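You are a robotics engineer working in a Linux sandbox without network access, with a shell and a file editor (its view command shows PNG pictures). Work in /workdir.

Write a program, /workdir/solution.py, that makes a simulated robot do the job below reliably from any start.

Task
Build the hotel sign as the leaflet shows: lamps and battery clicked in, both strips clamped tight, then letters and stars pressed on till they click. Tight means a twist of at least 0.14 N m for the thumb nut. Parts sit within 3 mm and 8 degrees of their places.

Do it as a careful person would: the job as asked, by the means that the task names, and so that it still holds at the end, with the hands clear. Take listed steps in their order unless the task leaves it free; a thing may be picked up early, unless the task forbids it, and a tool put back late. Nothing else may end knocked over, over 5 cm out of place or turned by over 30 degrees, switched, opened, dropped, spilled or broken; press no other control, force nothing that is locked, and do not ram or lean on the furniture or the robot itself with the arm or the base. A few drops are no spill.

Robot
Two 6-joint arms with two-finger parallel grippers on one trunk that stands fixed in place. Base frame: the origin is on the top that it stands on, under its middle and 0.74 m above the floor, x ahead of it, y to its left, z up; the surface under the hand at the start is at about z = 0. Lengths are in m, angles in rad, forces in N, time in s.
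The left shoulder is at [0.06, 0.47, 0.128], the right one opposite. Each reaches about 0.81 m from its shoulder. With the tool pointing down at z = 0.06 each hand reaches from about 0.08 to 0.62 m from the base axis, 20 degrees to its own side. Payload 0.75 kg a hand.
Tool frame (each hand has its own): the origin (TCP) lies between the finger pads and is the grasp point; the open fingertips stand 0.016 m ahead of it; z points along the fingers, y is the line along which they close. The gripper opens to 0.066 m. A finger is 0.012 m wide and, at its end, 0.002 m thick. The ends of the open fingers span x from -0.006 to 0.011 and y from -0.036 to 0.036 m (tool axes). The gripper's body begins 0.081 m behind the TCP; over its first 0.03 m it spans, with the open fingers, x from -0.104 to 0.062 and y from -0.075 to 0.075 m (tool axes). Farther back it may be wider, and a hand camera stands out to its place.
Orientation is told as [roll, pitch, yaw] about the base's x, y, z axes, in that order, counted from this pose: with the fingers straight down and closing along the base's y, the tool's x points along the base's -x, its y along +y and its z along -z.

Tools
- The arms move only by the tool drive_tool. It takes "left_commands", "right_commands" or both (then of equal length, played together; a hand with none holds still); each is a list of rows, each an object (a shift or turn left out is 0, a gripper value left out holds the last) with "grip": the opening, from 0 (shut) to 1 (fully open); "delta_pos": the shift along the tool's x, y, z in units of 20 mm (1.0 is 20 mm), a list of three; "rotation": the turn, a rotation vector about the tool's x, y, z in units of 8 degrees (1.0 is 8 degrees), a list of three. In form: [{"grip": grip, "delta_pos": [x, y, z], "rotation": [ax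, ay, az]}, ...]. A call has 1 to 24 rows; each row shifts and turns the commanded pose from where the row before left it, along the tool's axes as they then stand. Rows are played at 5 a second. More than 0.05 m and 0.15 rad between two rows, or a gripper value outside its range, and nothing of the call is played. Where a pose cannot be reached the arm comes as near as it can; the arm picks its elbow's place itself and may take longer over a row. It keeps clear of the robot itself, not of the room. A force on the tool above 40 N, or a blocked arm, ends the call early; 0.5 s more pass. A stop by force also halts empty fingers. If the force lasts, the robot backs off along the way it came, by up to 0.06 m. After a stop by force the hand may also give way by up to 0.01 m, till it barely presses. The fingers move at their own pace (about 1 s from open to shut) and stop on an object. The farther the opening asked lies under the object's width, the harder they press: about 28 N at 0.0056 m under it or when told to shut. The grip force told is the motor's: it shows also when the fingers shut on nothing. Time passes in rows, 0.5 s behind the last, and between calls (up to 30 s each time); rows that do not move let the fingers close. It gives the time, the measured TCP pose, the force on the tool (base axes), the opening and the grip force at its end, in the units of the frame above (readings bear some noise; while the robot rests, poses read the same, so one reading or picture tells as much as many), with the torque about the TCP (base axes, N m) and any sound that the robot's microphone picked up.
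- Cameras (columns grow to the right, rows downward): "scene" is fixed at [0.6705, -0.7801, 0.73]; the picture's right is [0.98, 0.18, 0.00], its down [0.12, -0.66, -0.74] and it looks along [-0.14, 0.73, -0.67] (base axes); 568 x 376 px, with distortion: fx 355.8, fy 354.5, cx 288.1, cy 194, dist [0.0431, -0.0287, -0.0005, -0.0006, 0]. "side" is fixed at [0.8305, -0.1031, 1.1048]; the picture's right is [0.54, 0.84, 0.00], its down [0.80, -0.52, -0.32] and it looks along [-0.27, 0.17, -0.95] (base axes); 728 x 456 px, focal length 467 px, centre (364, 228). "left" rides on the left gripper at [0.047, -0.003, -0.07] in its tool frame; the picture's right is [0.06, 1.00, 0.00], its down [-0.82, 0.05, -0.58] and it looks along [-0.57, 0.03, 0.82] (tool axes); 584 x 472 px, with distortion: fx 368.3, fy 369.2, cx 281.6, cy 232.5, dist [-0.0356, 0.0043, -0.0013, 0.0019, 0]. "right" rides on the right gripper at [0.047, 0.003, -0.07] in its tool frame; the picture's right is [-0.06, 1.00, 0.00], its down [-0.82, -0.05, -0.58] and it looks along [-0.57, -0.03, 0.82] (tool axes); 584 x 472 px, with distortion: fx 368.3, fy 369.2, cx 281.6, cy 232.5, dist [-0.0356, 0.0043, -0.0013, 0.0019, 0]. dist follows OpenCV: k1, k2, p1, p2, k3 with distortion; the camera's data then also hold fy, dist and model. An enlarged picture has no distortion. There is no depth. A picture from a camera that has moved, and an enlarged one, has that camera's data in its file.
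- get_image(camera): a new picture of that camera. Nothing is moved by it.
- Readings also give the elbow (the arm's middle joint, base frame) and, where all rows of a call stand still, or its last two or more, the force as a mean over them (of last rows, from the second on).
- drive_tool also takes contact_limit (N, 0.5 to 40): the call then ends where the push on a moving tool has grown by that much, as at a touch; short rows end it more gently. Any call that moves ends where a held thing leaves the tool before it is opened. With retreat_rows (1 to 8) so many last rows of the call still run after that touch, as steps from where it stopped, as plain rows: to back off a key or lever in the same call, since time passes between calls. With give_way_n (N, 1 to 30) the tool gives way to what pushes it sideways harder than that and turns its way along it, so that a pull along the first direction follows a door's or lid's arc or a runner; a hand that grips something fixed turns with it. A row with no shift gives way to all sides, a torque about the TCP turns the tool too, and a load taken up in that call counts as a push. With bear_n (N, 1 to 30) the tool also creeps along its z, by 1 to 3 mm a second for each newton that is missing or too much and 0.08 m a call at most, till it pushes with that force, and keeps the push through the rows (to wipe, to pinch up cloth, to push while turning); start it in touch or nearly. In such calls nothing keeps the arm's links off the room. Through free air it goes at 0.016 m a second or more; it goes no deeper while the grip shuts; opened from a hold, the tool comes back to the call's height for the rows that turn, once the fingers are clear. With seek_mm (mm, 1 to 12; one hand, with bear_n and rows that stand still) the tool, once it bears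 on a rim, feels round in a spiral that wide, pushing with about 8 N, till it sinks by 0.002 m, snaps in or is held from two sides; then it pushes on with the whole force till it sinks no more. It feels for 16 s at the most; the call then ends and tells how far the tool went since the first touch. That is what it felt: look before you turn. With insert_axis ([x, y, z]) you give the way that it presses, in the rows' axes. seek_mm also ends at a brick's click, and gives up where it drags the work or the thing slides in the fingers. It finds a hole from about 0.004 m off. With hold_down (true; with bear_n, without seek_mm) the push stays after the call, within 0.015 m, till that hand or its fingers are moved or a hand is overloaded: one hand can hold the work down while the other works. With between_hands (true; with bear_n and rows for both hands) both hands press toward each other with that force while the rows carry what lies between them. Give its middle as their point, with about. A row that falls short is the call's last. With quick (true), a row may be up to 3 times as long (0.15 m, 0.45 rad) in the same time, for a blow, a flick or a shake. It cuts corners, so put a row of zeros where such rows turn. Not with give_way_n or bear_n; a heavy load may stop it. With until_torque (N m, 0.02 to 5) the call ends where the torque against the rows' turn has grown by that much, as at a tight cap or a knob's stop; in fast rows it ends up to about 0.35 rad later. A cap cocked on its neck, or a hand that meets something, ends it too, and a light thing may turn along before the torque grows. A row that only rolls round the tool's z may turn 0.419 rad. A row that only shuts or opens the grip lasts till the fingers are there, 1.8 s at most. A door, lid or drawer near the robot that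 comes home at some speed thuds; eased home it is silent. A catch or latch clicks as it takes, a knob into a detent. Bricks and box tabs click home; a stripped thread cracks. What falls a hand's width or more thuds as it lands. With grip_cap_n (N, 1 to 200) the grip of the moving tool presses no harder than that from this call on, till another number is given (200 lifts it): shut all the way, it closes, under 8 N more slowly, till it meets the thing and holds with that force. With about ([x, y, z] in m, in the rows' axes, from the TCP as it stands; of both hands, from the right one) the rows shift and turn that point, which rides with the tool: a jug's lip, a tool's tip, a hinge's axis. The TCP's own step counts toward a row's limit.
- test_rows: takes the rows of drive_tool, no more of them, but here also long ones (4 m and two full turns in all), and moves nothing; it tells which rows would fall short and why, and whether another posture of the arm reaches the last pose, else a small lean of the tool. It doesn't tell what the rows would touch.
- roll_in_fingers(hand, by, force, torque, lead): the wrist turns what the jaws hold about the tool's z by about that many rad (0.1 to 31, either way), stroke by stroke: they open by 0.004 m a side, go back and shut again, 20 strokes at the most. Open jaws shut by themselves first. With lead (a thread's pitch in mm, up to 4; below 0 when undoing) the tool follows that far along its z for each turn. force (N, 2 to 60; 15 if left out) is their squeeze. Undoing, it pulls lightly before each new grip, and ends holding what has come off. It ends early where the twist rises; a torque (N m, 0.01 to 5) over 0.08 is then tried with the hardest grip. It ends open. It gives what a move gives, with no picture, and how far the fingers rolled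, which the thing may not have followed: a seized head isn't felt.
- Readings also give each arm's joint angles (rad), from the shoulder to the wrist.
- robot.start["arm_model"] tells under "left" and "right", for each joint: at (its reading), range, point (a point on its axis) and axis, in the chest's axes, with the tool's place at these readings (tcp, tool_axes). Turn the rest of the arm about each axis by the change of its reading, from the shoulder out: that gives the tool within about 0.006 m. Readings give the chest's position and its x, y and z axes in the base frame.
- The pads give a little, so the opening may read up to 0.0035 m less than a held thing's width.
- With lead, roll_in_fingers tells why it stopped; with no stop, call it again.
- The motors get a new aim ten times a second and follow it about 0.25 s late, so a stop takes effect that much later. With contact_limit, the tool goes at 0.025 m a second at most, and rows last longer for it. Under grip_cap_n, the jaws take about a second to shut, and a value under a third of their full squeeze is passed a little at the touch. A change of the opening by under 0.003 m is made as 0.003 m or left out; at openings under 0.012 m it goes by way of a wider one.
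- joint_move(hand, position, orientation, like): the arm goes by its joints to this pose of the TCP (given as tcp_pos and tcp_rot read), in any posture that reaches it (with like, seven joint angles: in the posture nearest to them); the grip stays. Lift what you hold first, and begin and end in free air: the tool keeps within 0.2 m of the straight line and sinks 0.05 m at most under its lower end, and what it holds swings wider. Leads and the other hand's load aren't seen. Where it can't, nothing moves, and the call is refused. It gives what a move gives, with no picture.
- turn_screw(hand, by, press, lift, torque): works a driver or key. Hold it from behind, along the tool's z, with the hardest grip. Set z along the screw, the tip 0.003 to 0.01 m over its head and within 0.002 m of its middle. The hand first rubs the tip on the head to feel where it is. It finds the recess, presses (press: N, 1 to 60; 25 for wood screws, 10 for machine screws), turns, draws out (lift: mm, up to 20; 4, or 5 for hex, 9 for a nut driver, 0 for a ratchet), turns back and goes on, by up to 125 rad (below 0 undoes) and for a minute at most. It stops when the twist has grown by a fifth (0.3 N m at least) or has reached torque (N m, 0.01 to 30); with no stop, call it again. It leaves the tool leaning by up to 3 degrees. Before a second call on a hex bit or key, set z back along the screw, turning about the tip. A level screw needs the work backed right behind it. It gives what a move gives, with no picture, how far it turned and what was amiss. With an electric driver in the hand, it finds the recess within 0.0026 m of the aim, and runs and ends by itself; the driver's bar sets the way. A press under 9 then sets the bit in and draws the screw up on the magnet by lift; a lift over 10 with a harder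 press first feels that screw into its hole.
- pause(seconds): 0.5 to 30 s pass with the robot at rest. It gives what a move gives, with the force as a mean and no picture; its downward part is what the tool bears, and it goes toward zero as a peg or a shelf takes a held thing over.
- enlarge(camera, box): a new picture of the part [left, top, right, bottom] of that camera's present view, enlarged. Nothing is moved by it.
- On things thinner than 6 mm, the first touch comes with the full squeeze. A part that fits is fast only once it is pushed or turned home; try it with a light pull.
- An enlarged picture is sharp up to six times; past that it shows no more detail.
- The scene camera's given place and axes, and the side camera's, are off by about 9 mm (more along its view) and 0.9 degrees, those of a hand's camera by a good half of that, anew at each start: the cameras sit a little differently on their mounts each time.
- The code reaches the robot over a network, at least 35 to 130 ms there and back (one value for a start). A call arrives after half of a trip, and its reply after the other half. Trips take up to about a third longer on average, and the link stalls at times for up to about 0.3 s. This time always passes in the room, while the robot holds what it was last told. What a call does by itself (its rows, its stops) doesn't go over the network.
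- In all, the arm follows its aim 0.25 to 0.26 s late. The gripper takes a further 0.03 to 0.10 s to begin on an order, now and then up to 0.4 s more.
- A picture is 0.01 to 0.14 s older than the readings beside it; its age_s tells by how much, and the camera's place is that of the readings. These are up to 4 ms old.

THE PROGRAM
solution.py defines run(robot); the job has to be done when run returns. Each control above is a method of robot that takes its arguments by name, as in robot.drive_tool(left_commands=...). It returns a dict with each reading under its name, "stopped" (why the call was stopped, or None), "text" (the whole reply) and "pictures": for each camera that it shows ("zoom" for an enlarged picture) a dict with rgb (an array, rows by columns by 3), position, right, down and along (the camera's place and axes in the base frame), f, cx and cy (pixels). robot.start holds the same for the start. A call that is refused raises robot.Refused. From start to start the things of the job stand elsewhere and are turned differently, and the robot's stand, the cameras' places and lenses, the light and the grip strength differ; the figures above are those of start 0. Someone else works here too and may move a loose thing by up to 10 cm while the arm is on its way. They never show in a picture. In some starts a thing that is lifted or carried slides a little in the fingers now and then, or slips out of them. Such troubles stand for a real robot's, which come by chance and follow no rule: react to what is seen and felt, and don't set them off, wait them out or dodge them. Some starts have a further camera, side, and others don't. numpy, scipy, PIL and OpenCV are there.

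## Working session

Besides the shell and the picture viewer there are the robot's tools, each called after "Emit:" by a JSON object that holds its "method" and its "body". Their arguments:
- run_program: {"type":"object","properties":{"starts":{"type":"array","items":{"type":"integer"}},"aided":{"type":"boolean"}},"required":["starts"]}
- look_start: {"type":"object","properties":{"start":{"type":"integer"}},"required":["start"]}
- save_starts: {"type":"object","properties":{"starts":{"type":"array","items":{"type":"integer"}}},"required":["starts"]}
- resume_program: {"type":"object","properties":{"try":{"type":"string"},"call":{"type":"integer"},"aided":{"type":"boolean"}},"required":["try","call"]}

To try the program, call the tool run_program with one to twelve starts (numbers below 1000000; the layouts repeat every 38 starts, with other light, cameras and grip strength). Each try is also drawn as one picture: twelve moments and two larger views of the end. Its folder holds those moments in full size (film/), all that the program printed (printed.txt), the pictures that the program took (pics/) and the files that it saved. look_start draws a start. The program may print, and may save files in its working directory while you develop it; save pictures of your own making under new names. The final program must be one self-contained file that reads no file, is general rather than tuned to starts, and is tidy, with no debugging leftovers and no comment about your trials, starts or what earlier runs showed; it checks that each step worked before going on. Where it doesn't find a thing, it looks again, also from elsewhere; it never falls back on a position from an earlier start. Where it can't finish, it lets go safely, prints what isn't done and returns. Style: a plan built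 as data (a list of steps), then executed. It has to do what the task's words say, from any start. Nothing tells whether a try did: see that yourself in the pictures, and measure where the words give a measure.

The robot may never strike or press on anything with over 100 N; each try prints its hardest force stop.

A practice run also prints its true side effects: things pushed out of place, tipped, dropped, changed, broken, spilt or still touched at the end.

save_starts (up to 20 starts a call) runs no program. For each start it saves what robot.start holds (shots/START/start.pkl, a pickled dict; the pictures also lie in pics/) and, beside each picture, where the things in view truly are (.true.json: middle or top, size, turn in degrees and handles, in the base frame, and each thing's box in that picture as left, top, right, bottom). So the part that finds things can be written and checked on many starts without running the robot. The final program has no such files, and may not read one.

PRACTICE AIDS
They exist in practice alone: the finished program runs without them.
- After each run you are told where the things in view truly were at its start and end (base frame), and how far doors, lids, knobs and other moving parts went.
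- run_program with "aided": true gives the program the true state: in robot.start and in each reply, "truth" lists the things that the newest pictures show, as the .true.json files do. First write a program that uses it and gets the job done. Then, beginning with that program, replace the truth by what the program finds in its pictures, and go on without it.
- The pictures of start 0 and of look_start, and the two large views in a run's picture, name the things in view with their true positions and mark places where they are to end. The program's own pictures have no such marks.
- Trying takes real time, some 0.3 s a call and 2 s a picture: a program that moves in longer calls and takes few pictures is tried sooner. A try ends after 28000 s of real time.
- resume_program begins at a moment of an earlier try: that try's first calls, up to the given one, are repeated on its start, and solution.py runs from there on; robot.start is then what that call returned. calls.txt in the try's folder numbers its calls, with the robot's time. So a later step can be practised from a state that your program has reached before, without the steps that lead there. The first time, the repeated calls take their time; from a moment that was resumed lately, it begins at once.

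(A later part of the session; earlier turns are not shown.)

View /workdir/tmp/o.png

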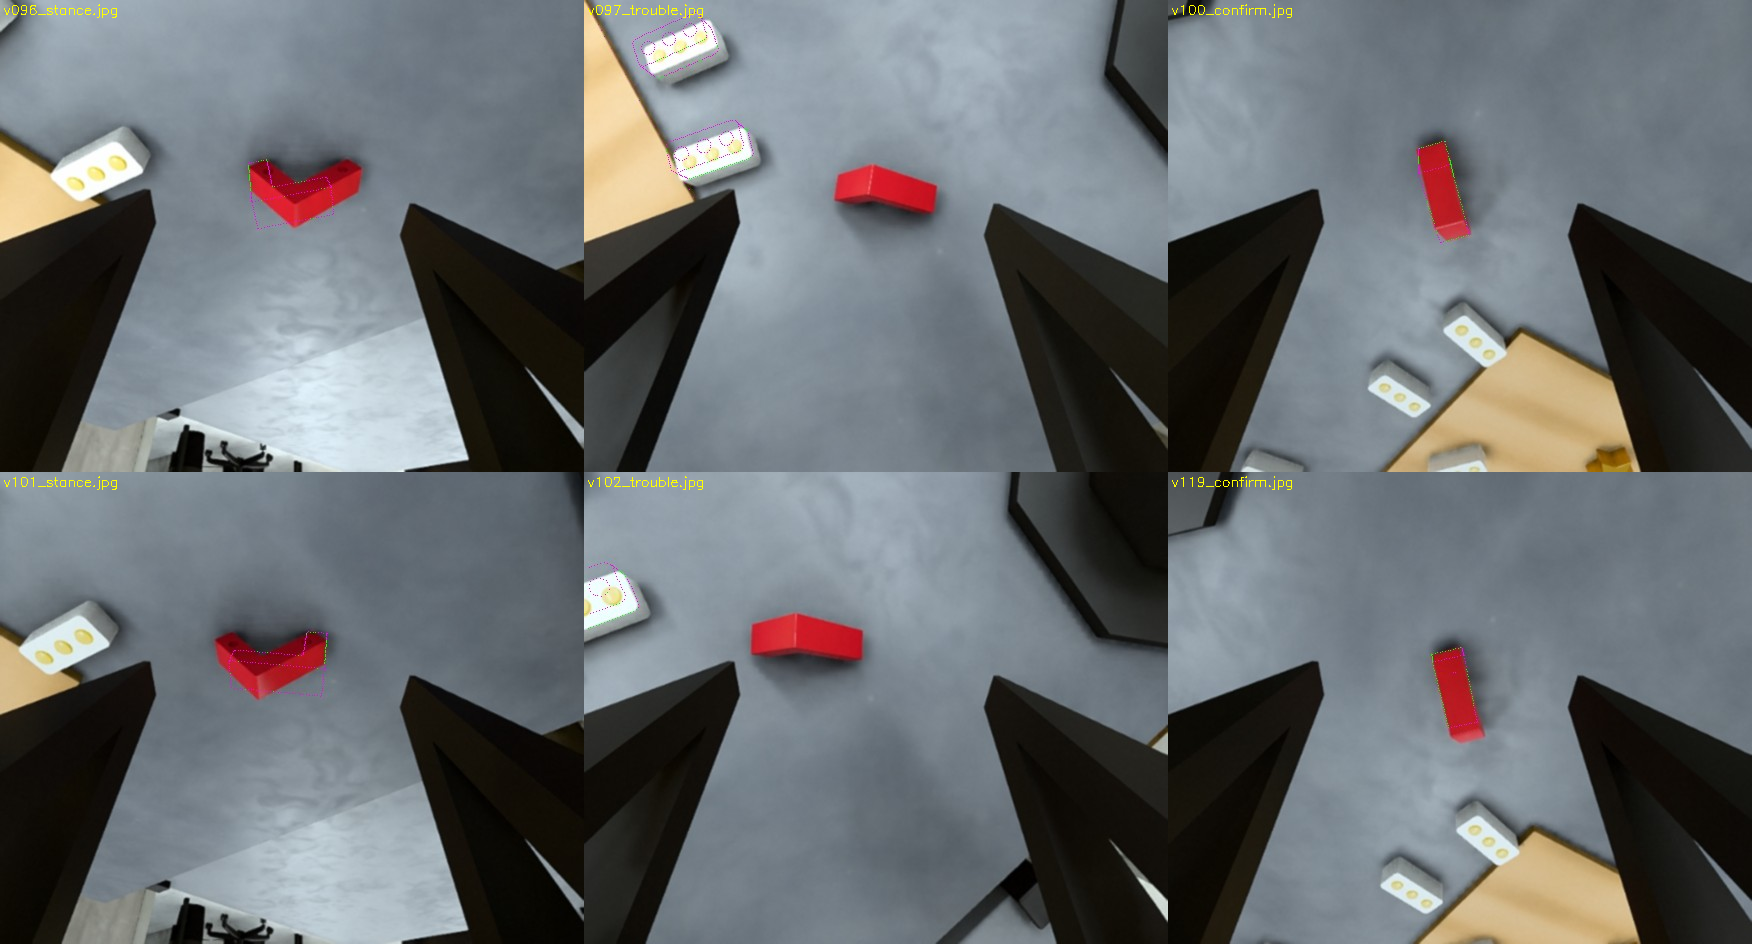

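```bash
cd /workdir && cat src/h_plan.py
```

```text
# ---------------------------------------------------------------- choosing grips and ways

def either_height(*grips):
    return [(x, y, z, way, width, dislike + extra) for x, y, way, width, dislike in grips
            for z, extra in ((5, 0), (7, 0.3))]


# Where the fingertips go (mm), the direction in which they close (degrees), the width, the dislike.
STRIP_GRIPS = [(0, 0, -3, 90, 50, 0), (0, 0, 0.3, 90, 50, 1)]
CASE_GRIPS = [(x, 0, 12, 90, 26, 0) for x in (-105, -55, 0, 55, 105)] \
    + [(x, y, 13, 0, 21, 0.3) for x in (-131.5, 131.5) for y in (-ROW, ROW)]
GRIPS = {
    "lamp": either_height((0, 0, 90, 18, 0), (0, 0, 0, 42, 0.2)),
    "battery": either_height((0, 0, 90, 28, 0), (0, 0, 0, 56, 0.3)),
    "letter strip": STRIP_GRIPS,
    "star strip": STRIP_GRIPS,
    "bar": [(0, 0, -2.5, 0, 20, 0), (0, 0, -0.5, 0, 20, 0.4), (0, 0, 1.5, 0, 20, 0.8)],
    "nut": [(0, 0, 4, way, 22, 0) for way in range(0, 180, 30)],
    "H": either_height((0, 0, 0, 34, 0), (-12, 0, 90, 40, 2), (12, 0, 90, 40, 2)),
    "O": either_height((0, 0, 0, 34, 0), (0, 0, 90, 40, 0.1)),
    "T": either_height((0, 0, 90, 40, 0), (0, 0, 0, 10, 0.2)),
    "E": either_height((-10, 0, 90, 40, 0), (-2.5, 0, 0, 29, 0.6)),
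    "L": either_height((-11, 0, 90, 40, 0), (-12, 2, 0, 10, 0.2)),
    "star": [(3 * math.cos(way * DEG), 3 * math.sin(way * DEG), z, way, 32, dislike)
             for way in range(90, 450, 72) for z, dislike in ((3.5, 0), (5, 0.4))],
}
LAID = RAILED + ("nut",)
LEANS = np.array([0, 8, 15, 22, 28, 33, 37, 40, 43, 46, 55, 62, 70, 80, 90])
WOBBLES = np.array([(4, 3), (4, -3), (-4, 3), (-4, -3)]) * DEG
RELAY, DRAG = 1.5, 2.0
STRIDE, FOOTING = 0.015, 0.13
OUTLINE = Shape(14).mark(box(-142, 142, -61, 61), 15, ANY).solid(box(0, 1, 0, 1), 0).done().point
SPIN, NUT_GRIP = np.arange(-2.8, 2.81, 0.2), 7.5 * MM

# How a thing may stand on its way to being righted: the axis, the angle, the angle when let go, the dislike.
STANCES = [(axis, 90 * k, release * k, dislike) for axis in (0, 1) for k in (-1, 1)
           for release, dislike in ((90, 0), (100, 1))] + [(0, 180, 180, 6)]


def holds_of(grips, most=46):
    """Frames of the tool on a thing, with the width and the dislike of each."""
    x, y, z, way, width, dislike = np.array(grips, float).T
    leans = LEANS[LEANS <= most] * DEG
    k, flip, lean = every(np.arange(len(x)), (-90, 90), np.r_[-leans[1:], leans])
    T = tool_at(stack(x[k], y[k], z[k] + 4 * np.abs(np.sin(lean))) * MM, (way[k] + flip) * DEG, lean)
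    return shifted(T, T[:, :3, 2] * (3.5 * MM, 3.5 * MM, 0)), width[k] * MM, dislike[k]


def firmness(kind, holds, slack=0.0):
    """How little these holds are liked for setting a thing in; infinite where they aren't a proper grip."""
    x, y, z, way, _, dislike = np.array(GRIPS[kind], float).T
    pad = apply(holds, [TIP - UP * 3.5 * MM])[:, 0] / MM
    closing = np.c_[np.cos(way * DEG), np.sin(way * DEG), 0 * way]
    if kind == "nut":
        square, aside = np.abs(holds[:, 2:3, 1]) < 0.1, np.linalg.norm(pad[:, :2], axis=1, keepdims=True) + 0 * x
    else:
        square = np.abs(holds[:, :3, 1] @ closing.T) > math.cos((7 + slack) * DEG)
        aside = np.abs((pad[:, :1] - x) * closing[:, 1] - (pad[:, 1:2] - y) * closing[:, 0])
    along, higher = aside < 5.5 + slack + 8 * (kind in RAILED), np.abs(pad[:, 2:] - 3.2 - z)
    return np.where(square & along & (higher < 3.2 + slack / 2 + 2.3 * (kind in LAID)), dislike, np.inf).min(1)


def sticking_out(holds):
    """How far the fingertips stand out below a thing with each of these holds."""
    return np.maximum(-apply(holds, np.array(FINGER[:2]) * MM)[..., 2].min(-1), 0)


def turns_of(kind):
    fold = SYMMETRY.get(kind, 1)
    return flat(0, 0, 0, np.arange(fold) * TURN / fold)


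def rocks_of(shape, angle):
    """Ways to set a thing down on an edge, tilted by this angle, from where it falls flat by itself."""
    rocks = frame(np.array([turn(a) for turn in (rx, ry) for a in (-angle, angle)]))
    rocks = rocks[np.ptp(apply(rocks, shape.point)[..., 2], axis=1) < shape.top + 0.025][:4 if angle else 1]
    return grounded(shape, rocks)


def onto(base, step):
    """Poses in the plane, as x, y and yaw, that lie at these steps from a base."""
    c, s = np.cos(base[..., 2]), np.sin(base[..., 2])
    return base + stack(c * step[..., 0] - s * step[..., 1], s * step[..., 0] + c * step[..., 1], step[..., 2])


def drags_of(grips):
    """Where the case goes, step by step, when it is dragged by each grip in each direction. The grip
    can't twist it against its friction, so it is given the turn that it takes by itself."""
    x, y = np.array(grips)[:, None, :2].transpose(2, 0, 1) * MM
    dx, dy = STRIDE * np.cos(np.arange(16) * TURN / 16), STRIDE * np.sin(np.arange(16) * TURN / 16)
    turn = (x * dy - y * dx) / (FOOTING ** 2 + x ** 2 + y ** 2)
    poses = [np.zeros(turn.shape + (3,))]
    for _ in range(15):
        poses.append(onto(poses[-1], onto(stack(x + dx, y + dy, turn), stack(-x, -y, 0.0))))
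    return np.stack(poses[1:], 2)


def apart(A, B):
    """How far the ends of the case lie from each other in these two poses."""
    ends = np.array([(-END, 0, 0), (END, 0, 0)]) * MM
    return np.linalg.norm(apply(A, ends) - apply(B, ends), axis=-1).max(-1)


def beside(cases, point):
    """How far a point lies from the outline of the case in each of these poses."""
    local = ((point - cases[..., None, :3, 3]) @ cases[..., :3, :2])[..., 0, :]
    return np.linalg.norm(np.maximum(np.abs(local) - SHAPES["case"].high, 0), axis=-1)


def cheapest(cost, sort, count):
    """The indices of so many of the lowest finite costs of each sort."""
    order = [i for i in np.argsort(cost) if np.isfinite(cost[i])]
    return [i for like in np.unique(sort) for i in [k for k in order if sort[k] == like][:count]]


def longest_run(good):
    edges = np.flatnonzero(np.diff(np.r_[0, good, 0])).reshape(-1, 2)
    return slice(*max(edges, key=np.ptp, default=(0, 0)))


def reach(hand, T, opening, relief, height=CLEAR):
    """How awkward it is to come down to these poses of the tool."""
    lean = np.arccos(np.clip(-T[..., 2, 2], -1, 1)) / (30 * DEG)
    cost = relief.cost(hand, T, opening) + lean ** 2 * np.where(T[..., 2, 0] < 0, 0.7, 0.35)
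    cost += 2 * np.abs(T[..., 2, 1])
    reached = np.isfinite(cost)
    cost[reached] += 0.3 * relief.cost(hand, above(T[reached], height), OPEN)
    return cost


class Ease:
    """A table of how awkward it is for a hand to grip at each place, for each direction in which the
    fingers close, and to turn a nut there. Only the leaflet counts as being in the way."""

    CORNER, CELL, FINE, WORST = np.array([0.225, -0.5]), 0.025, 4, 9.0

    def __init__(self, hand, leaflets):
        x, y, way, lean = np.meshgrid(np.arange(22), np.arange(41), np.arange(24) * 15 * DEG,
                                      np.array([0, -15, 15, -28, 28, -37, 35]) * DEG, indexing="ij", sparse=True)
        relief, R = Relief(leaflets), tool_at((0, 0, 0), way + TURN / 4, lean)
        tips = stack(x, y, 0) * self.CELL + np.r_[self.CORNER, 0.025]
        cost = np.array([reach(hand, shifted(R[0], row), 45 * MM, relief) for row in tips])
        upright = cost[..., 0]
        share = np.isfinite(upright).mean(-1)
        spin = np.where(share > 0.33, 2 * upright.min(-1) + 2 * (1 - share), np.inf)
        cost = cost.min(-1).reshape(22, 41, 2, 12).min(2)
        table = np.minimum(np.dstack([cost, cost.min(-1), spin]), self.WORST).astype(np.float32)
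        self.table = ndimage.zoom(table, [((n - 1) * self.FINE + 1) / n for n in (22, 41)] + [1], order=1)

    def at(self, xy, column):
        i, j = np.moveaxis(np.rint((xy[..., :2] - self.CORNER) * (self.FINE / self.CELL)).astype(int), -1, 0)
        inside = (i >= 0) & (i < self.table.shape[0]) & (j >= 0) & (j < self.table.shape[1])
        return np.where(inside, self.table[i * inside, j * inside, column], self.WORST)

    def grip(self, xy, way=None):
        return self.at(xy, 12 if way is None else np.rint(way / (15 * DEG)).astype(int) % 12)

    def spin(self, xy):
        return self.at(xy, 13)


class Planner(Scout):
    """Weighs grips, places to put a thing down on its way, and places for the case."""

    def __init__(self, robot):
        super().__init__(robot)
        self.ease, self.failed = {}, []

    def look_round(self):
        self.survey()
        self.ease = {hand: Ease(hand, self.world.of("leaflet")) for hand in self.hands}

    def on_case(self, point):
        return beside(self.case.pose, point) == 0

    def picks(self, hand, thing):
        """Poses of the tool for taking a thing, with their openings, widths and costs."""
        toppled = tilt_of(thing.pose) > TOPPLED
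        holds, width, dislike = holds_of(GRIPS[thing.kind], 90 if toppled else 46)
        ways = [(thing.pose, 15 * MM, 0), (thing.pose, 7 * MM, 0.5)]
        if toppled and thing.kind in FLIPS:
            ways += [(pose @ FLIPS[thing.kind], *rest) for pose, *rest in ways]
        if thing.kind in RAILED:
            along = np.eye(2)[thing.shape.high.argmax()] * MM
            ways += [(thing.pose @ flat(*k * along), 12 * MM, 3 + abs(k) / 30) for k in (-40, -24, -12, 12, 24, 40)]
        elif not toppled:
            upright = flat(*thing.middle[:2], thing.pose[2, 3], yaw_of(thing.pose))
            nearer = unit((hand.shoulder - thing.middle) * (1, 1, 0)) * MM
            ways += [(shifted(upright, short * nearer) @ flat(0, 0, 0, twist * DEG), 22 * MM,
                      0.6 + abs(twist) / 15 + short / 4) for twist in (-30, -15, 0, 15, 30) for short in (0, 7)]
        T = np.concatenate([pose @ holds for pose, _, _ in ways])
        opening = np.concatenate([np.minimum(width + extra, OPEN) for _, extra, _ in ways])
        cost = np.concatenate([0.3 * dislike + extra for _, _, extra in ways])
        P = apply(thing.pose, thing.shape.point)
        sunk = np.clip(np.percentile(self.world.ground().height(P) - P[:, 2], 95), 0, 3 * MM)
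        cost += reach(hand, shifted(T, UP * sunk), opening, self.world.relief(thing), 0.04 if toppled else CLEAR)
        for failed in self.failed:
            near = np.linalg.norm(T[:, :3, 3] - failed[:3, 3], axis=1) < 0.03
            cost += 0.7 * near * (np.einsum("nij,ij", T[:, :3, :3], failed[:3, :3]) > 1 + 2 * math.cos(18 * DEG))
        good = np.isfinite(cost)
        return T[good], opening[good], np.tile(width, len(ways))[good], cost[good]

    def seating(self, hand, kind, holds, width, seat, relief):
        """Costs of setting a thing in with these holds, for each way round that it fits. Holds that are
        only planned come out a little otherwise, and a low camera is bad for pressing."""
        cost = np.tile(firmness(kind, holds), (len(turns_of(kind)), 1))
        firm = np.isfinite(cost[0])
        lift = UP * (sticking_out(holds[firm])[:, None] + 2 * MM) * (kind in LAID)
        T = shifted(seat @ turns_of(kind)[:, None] @ holds[firm], lift)
        opening = np.broadcast_to(width[firm] + 4 * MM, T.shape[:2])
        extra = 2 * reach(hand, T, opening, relief) + 12 * np.minimum(T[..., 2, 0], 0) ** 2 * (kind not in LAID)
        good = np.isfinite(extra)
        for yaw, lean in WOBBLES if len(holds) > 1 else ():
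            near = frame(rz(yaw) @ T[good, :3, :3] @ ry(lean), T[good, :3, 3] - UP * MM)
            extra[good] += 0.8 * np.isinf(relief.cost(hand, near, opening[good]))
        cost[:, firm] += extra
        return cost

    def spots(self, radius, *without):
        """Level places within the working area that have this much room round them."""
        relief = self.world.relief(*without)
        height = relief.maps[0] * np.float32(relief.STEP)
        even = cv2.morphologyEx(height, cv2.MORPH_GRADIENT, np.ones((3, 3))) < 1.5 * MM
        room = cv2.distanceTransform((even & (height < 9 * MM)).astype(np.uint8), cv2.DIST_L2, 3) * MM
        P = stack(*every(np.arange(0.30, 0.62, 0.0125), np.arange(-0.42, 0.43, 0.0125)), 0)
        j, i = np.round((P[:, :2] - relief.corner) / MM).astype(int).T
        P[:, 2] = height[i, j]
        good = (room[i, j] > radius + 6 * MM) & (relief.from_leaflet(P) > radius + 0.02)
        return P[good], 20 * np.maximum(radius + 0.03 - room[i, j][good], 0)

    def footing(self, thing, poses, relief):
        """Those of these poses at which a thing would stand firmly, each raised to what bears it there."""
        shape = thing.shape
        P = stack(*every(*(np.arange(a + MM, b, 2.25 * MM) for a, b in zip(shape.low, shape.high))), 0.0)
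        P = P[shape.height_at(P) > 0]
        P = P[::1 + len(P) // 400]
        z = relief.height(apply(poses, P), 2).max(1)
        borne = relief.height(apply(poses, P)) > z[:, None] - MM
        span = np.where(borne[..., None], (P - P.mean(0))[:, :2] @ ring(0, 0, 1, 8).T, 0).max(1)
        return shifted(poses, z[:, None] * UP)[span.min(1) > 6 * MM]

    def clearings(self, giver, thing, relief):
        """Level poses on the table or a board where a hand may put a thing down."""
        (places, tight), chosen = self.spots(min(norm(thing.shape.high), 0.032), thing), []
        for taker, count in zip(self.hands, (7, 12)):
            for k in np.argsort(self.ease[giver].grip(places) + self.ease[taker].grip(places) + tight):
                if len(chosen) < count and all(norm(places[k, :2] - c) > 0.03 for c in chosen):
                    chosen.append(places[k, :2])
        k, yaw = every(np.arange(len(chosen)), np.arange(18) * 20 * DEG)
        poses = self.footing(thing, flat(*np.reshape(chosen, (-1, 2))[k].T, 0, yaw), relief)
        return poses[poses[:, 2, 3] < 9 * MM]

    def halfway(self, giver, thing):
        """Poses on its side, or upside down, for a thing that can't be righted in one go, and what
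        it costs to go on from each: that takes a grip that leans far over."""
        shape, flip, relief = thing.shape, FLIPS[thing.kind], self.world.relief(thing)
        places, (holds, width, _) = self.clearings(giver, thing, relief), holds_of(GRIPS[thing.kind], 55)
        poses, costs = [], []
        for axis, angle, release, dislike in STANCES:
            stance = grounded(shape, frame(about(axis, angle * DEG)))
            T = stance @ (flip @ holds if angle == 180 else holds)
            steep = (np.abs(holds[:, 2, 0]) > 0.66) & (T[:, 2, 2] < -0.66)
            T, opening = places[:, None] @ T[steep], np.minimum(width[steep] + 15 * MM, OPEN)
            cost = np.min([reach(hand, T, opening, relief).min(1, initial=np.inf) for hand in self.hands], 0)
            P = apply(stance, shape.point)
            foot = P[P[:, 2] < MM, :2] - P[:, :2].mean(0)
            wobbly = min(foot.max(0).min(), -foot.min(0).max()) < 2 * MM
            best = np.argsort(cost)[:60]
            poses.append(places[best] @ grounded(shape, frame(about(axis, release * DEG))))
            costs.append(cost[best] + dislike + 3 * wobbly)
        return np.concatenate(poses), np.concatenate(costs)

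    def rests(self, giver, thing, seat):
        """Poses in which a hand may put a thing down, on the table or on the case, and what it costs
        to go on from each to the seat."""
        kind, relief = thing.kind, self.world.relief(thing)
        x, y, yaw = every(np.arange(-108, 109, 9) * MM, np.array([-ROW, 0, ROW]) * MM, np.arange(12) * 30 * DEG)
        high = self.footing(thing, self.case.pose @ flat(x, y, 0, yaw), relief)
        high = high[np.abs(high[:, 2, 3] / MM - RIM - STRIP / 2) < STRIP]
        high = high[np.argsort(sum(ease.grip(high[:, :3, 3]) for ease in self.ease.values()))[:90]]
        poses = np.concatenate([self.clearings(giver, thing, relief), high])
        holds, width, _ = holds_of(GRIPS[kind], 40)
        sort = holds[:, 2, 0].round(2) + 3 * (sticking_out(holds) > 0)
        cost = np.full(len(poses), np.inf if seat is not None else 0.0)
        for hand in self.hands if seat is not None else ():
            last = self.seating(hand, kind, holds, width, seat, relief).min(0)
            best = cheapest(last, sort, 2)
            take = reach(hand, poses[:, None] @ holds[best], np.minimum(width[best] + 15 * MM, OPEN), relief)
            cost = np.minimum(cost, (take + last[best]).min(1, initial=np.inf))
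        poses, cost = poses[np.isfinite(cost)], cost[np.isfinite(cost)]
        return poses, cost + RELAY + (1 if seat is not None else 3) * (poses[:, 2, 3] > 9 * MM)

    def onward(self, hand, thing, holds, width, before, seat, reluctance=0.0):
        """The best way on with one of these holds: its cost, the hold's index, the pose to bring the
        thing to, and the turn in its seat, which is None if that pose is only a rest."""
        relief, best = self.world.relief(thing), (np.inf, None, None, None)
        if seat is not None and len(holds):
            cost = before + self.seating(hand, thing.kind, holds, width, seat, relief)
            turn, k = np.unravel_index(cost.argmin(), cost.shape)
            if np.isfinite(cost.min()):
                best = cost.min(), k, seat @ turns_of(thing.kind)[turn], turns_of(thing.kind)[turn]
        if len(holds) and best[0] > before.min() + RELAY + 0.5 + reluctance:
            rests, after = self.rests(hand, thing, seat)
            some = np.argsort(before)[:60]
            toppled = tilt_of(thing.pose) > TOPPLED and thing.kind in FLIPS
            if toppled:
                some = cheapest(before, holds[:, 2, 2].round(1), 5)

            def weigh(poses, after):
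                poses = shifted(poses.reshape(-1, 1, 4, 4), sticking_out(holds[some])[:, None] * UP)
                cost = reach(hand, poses @ holds[some], np.minimum(width[some] + 10 * MM, OPEN), relief)
                cost += before[some] + after[:, None] + reluctance
                if cost.min(initial=np.inf) >= best[0]:
                    return best
                rest, k = np.unravel_index(cost.argmin(), cost.shape)
                return cost.min(), some[k], poses[rest, k], None

            for angle in (0, 12, 25):
                rocks = rocks_of(thing.shape, angle * DEG)
                best = weigh(rests[:, None] @ rocks, np.repeat(after, len(rocks)) + angle / 10)
                if np.isfinite(best[0]):
                    return best
            if toppled:
                poses, after = self.halfway(hand, thing)
                best = weigh(poses, after + 10 * RELAY)
        return best

    def route(self, thing, seat):
        """The best start for bringing a thing to its seat: hand, pose of the tool and opening."""
        best = np.inf, (None, None, None)
        for hand in sorted(self.hands, key=lambda h: norm(h.shoulder - thing.middle)):
            T, opening, width, cost = self.picks(hand, thing)
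            cost += 0.1 * np.abs(hand.ik(T) - hand.q).max(1, initial=0)
            if cost.min(initial=np.inf) < best[0]:
                total, k, _, _ = self.onward(hand, thing, inv(thing.pose) @ T, width, cost, seat)
                if total < best[0]:
                    best = total, (hand, T[k], opening[k])
        return best[1]

    def spindle(self, hand, seat, relief):
        """Joint angles that turn the upright tool about a nut, as far as it is free to, and their cost."""
        q = np.tile(hand.ik(frame(DOWN, seat[:3, 3] + UP * (TIP[2] + NUT_GRIP))), (len(SPIN), 1))
        q[:, 5] = SPIN
        cost = relief.cost(hand, hand.fk(q), 34 * MM)
        run = longest_run(np.isfinite(cost))
        if run.stop - run.start < 8 or norm(hand.fk(q[0])[:2, 3] - seat[:2, 3]) > MM:
            return q[:0], np.inf
        return q[run], 2 * cost[run].mean() + 2 * (1 - len(cost[run]) / len(SPIN))

    # the case

    def case_grips(self):
        strips = [(x, seat[1, 3] / MM, RIM + 0.5, 90, 50, 0) for kind, seat in self.world.built
                  if kind in RAILED[:2] for x in (-95, -45, 0, 45, 95)]
        return strips or CASE_GRIPS

    def crowding(self, relief, xy, yaw):
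        """How close the case comes to other things at these places: 0 with room round it, 40 and more touching."""
        P = apply(flat(xy[..., 0], xy[..., 1], 0, yaw), OUTLINE)
        gap = relief.from_leaflet(P).min(-1)
        hits = [(relief.height(P, margin) > MM).any(-1) | (gap < 0.012 + MARGINS[margin] * MM) for margin in (1, 3, 5)]
        outside = (P[..., 0].min(-1) < 0.26) | (xy[..., 0] > 0.62) | (np.abs(P[..., 1]).max(-1) > 0.4)
        return 40 * hits[0] + 6 * (hits[1] | outside) + 0.5 * hits[2]

    def labour(self, jobs, xy, yaw):
        """How hard it is to set these parts in with the case at each of these places."""
        places, tight = self.spots(0.027, self.case)
        shared = np.min([sum(self.ease[hand].grip(places, way * DEG) for hand in self.hands)
                         for way in range(0, 180, 15)], 0) + tight
        cases = flat(xy[..., 0], xy[..., 1], 0, yaw)
        relay = RELAY + 1 + sum(ease.grip(xy) for ease in self.ease.values())
        for k in np.argsort(shared)[:200:3]:
            relay = np.where(beside(cases, places[k]) < 0.06, relay, np.minimum(relay, RELAY + shared[k]))
        total = 0
        for kind, seat in jobs:
            point, passing = (cases @ seat[:, 3])[..., :2], relay + 5 * (kind in RAILED[:2]) + (kind == "bar")
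            far = {hand: np.mean([ease.grip(t.middle) > 4 for t in self.world.of(kind)] or 0)
                   for hand, ease in self.ease.items()}
            ways = {way: dislike for _, _, _, way, _, dislike in sorted(GRIPS[kind], key=lambda g: -g[5])}
            total += np.min([2 * self.ease[hand].grip(point, yaw + way * DEG) + dislike + passing * far[hand]
                             for hand in self.hands for way, dislike in ways.items()], 0)
            if kind == "nut":
                total += 2 * np.min([self.ease[hand].spin(point) for hand in self.hands], 0)
            for thing in self.world.of(kind):
                if tilt_of(thing.pose) > TOPPLED and not self.on_case(thing.middle):
                    total += 60 * np.maximum(0.09 - beside(cases, thing.middle), 0)
        return total

    def case_moves(self, jobs, later, shunned):
        """Drags of the case that lead, in a few of them, to where these jobs are easier, best first.
        The jobs of later on count too, as the case is easier to shift than to turn."""
        relief, here, grips = self.world.relief(self.case), self.case.pose, self.case_grips()
        size, cell = np.array([45, 45, 48]), np.array([0.0125, 0.0125, TURN / 48])
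        start = np.r_[here[:2, 3], yaw_of(here)]
        grid = start + (stack(*np.indices(size)) - size // 2) * cell
        toll = np.array([self.crowding(relief, row[..., :2], row[..., 2]) for row in grid])
        free, goal = toll < (1 if (toll < 1).sum() > 300 else 7), np.full(size, np.inf)
        free[tuple(size // 2)] = True
        near = ndimage.maximum_filter(free, 3, mode="wrap")
        for some in [jobs] + later:
            labour = np.full(size, 200.0)
            labour[near] = self.labour(some, grid[near][:, :2], grid[near][:, 2])
            labour = np.where(free, ndimage.uniform_filter(labour, 3, mode="wrap"), 200)
            goal = np.where(free, labour, np.inf) if some is jobs else goal + np.minimum(
                labour, np.minimum(labour.min((0, 1)) + 2 * DRAG, labour.min() + 6 * DRAG))
        for pose in shunned:
            goal += 30 * (apart(flat(grid[..., 0], grid[..., 1], 0, grid[..., 2]), pose) < 0.035)
        slips, held = drags_of(grips), np.array(grips)[:, None, None, [0, 1, 3]] * (MM, MM, DEG)
        states, spent, first, best = start[None], np.zeros(1), None, {}
        for _ in range(4):
            ends = onto(states[:, None, None, None], slips)
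            index = np.rint((ends - start) / cell).astype(int) + size // 2
            index = np.ravel_multi_index(np.moveaxis(index, -1, 0), size, mode=("clip", "clip", "wrap"))
            tips = onto(ends, held)
            awkward = np.maximum.accumulate([ease.grip(tips, tips[..., 2]) for ease in self.ease.values()], -1).min(0)
            cost = DRAG + awkward * np.where(awkward > 4, 5, 0.7) + np.cumsum(0.03 + 0.05 * toll.ravel()[index], -1)
            cost = (spent[:, None, None, None] + cost).reshape(len(states), -1)
            first = np.arange(cost.size)[None] if first is None else np.broadcast_to(first[:, None], cost.shape)
            cost, first, index, ends = cost.ravel(), first.ravel(), index.ravel(), ends.reshape(-1, 3)
            total = cost + goal.ravel()[index]
            for k in np.argsort(total)[:3000]:
                best[first[k]] = min(total[k], best.get(first[k], np.inf))
            order = np.flatnonzero(np.isfinite(total))
            if not len(order):
                break
            order = order[np.argsort(cost[order])]
            coarse = np.ravel_multi_index(np.array(np.unravel_index(index[order], size)) // 2, size)
            order = order[np.unique(coarse, return_index=True)[1]]
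            order = order[np.argsort(cost[order] + 0.15 * goal.ravel()[index[order]])[:250]]
            states, spent, first = ends[order], cost[order], first[order]
        for action in sorted(best, key=best.get)[:80]:
            grip, way, last = np.unravel_index(action, slips.shape[:3])
            yield best[action] - goal[tuple(size // 2)], grips[grip], onto(start, slips[grip, way, :last + 1])

    def case_drag(self, jobs, later, shunned, gain):
        """The best drag that a hand can really make: hand, hold, width and the poses of the case; or None."""
        relief = self.world.relief(self.case)
        for loss, grip, path in self.case_moves(jobs, later, shunned):
            if -loss < gain:
                break
            crowding = self.crowding(relief, path[:, :2], path[:, 2])
            if crowding[2:].max(initial=0) < 40 and crowding[-1] <= max(crowding[0], 6.5):
                holds, width, _ = holds_of([grip], 40)
                poses, opening, options = flat(path[:, 0], path[:, 1], 0, path[:, 2]), min(width[0] + 12 * MM, OPEN), []
                for hand in self.hands:
                    cost = reach(hand, self.case.pose @ holds, opening, self.world.relief())
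                    for k in np.flatnonzero(np.isfinite(cost)):
                        T = poses @ holds[k]
                        if np.abs(np.diff(hand.ik(T), axis=0)).max(initial=0) < 1:
                            options.append((cost[k] + reach(hand, T, opening, relief).max(), hand, holds[k]))
                cost, hand, hold = min(options, key=lambda option: option[0], default=(np.inf, None, None))
                if np.isfinite(cost):
                    return hand, hold, width[0], poses
        return None
```

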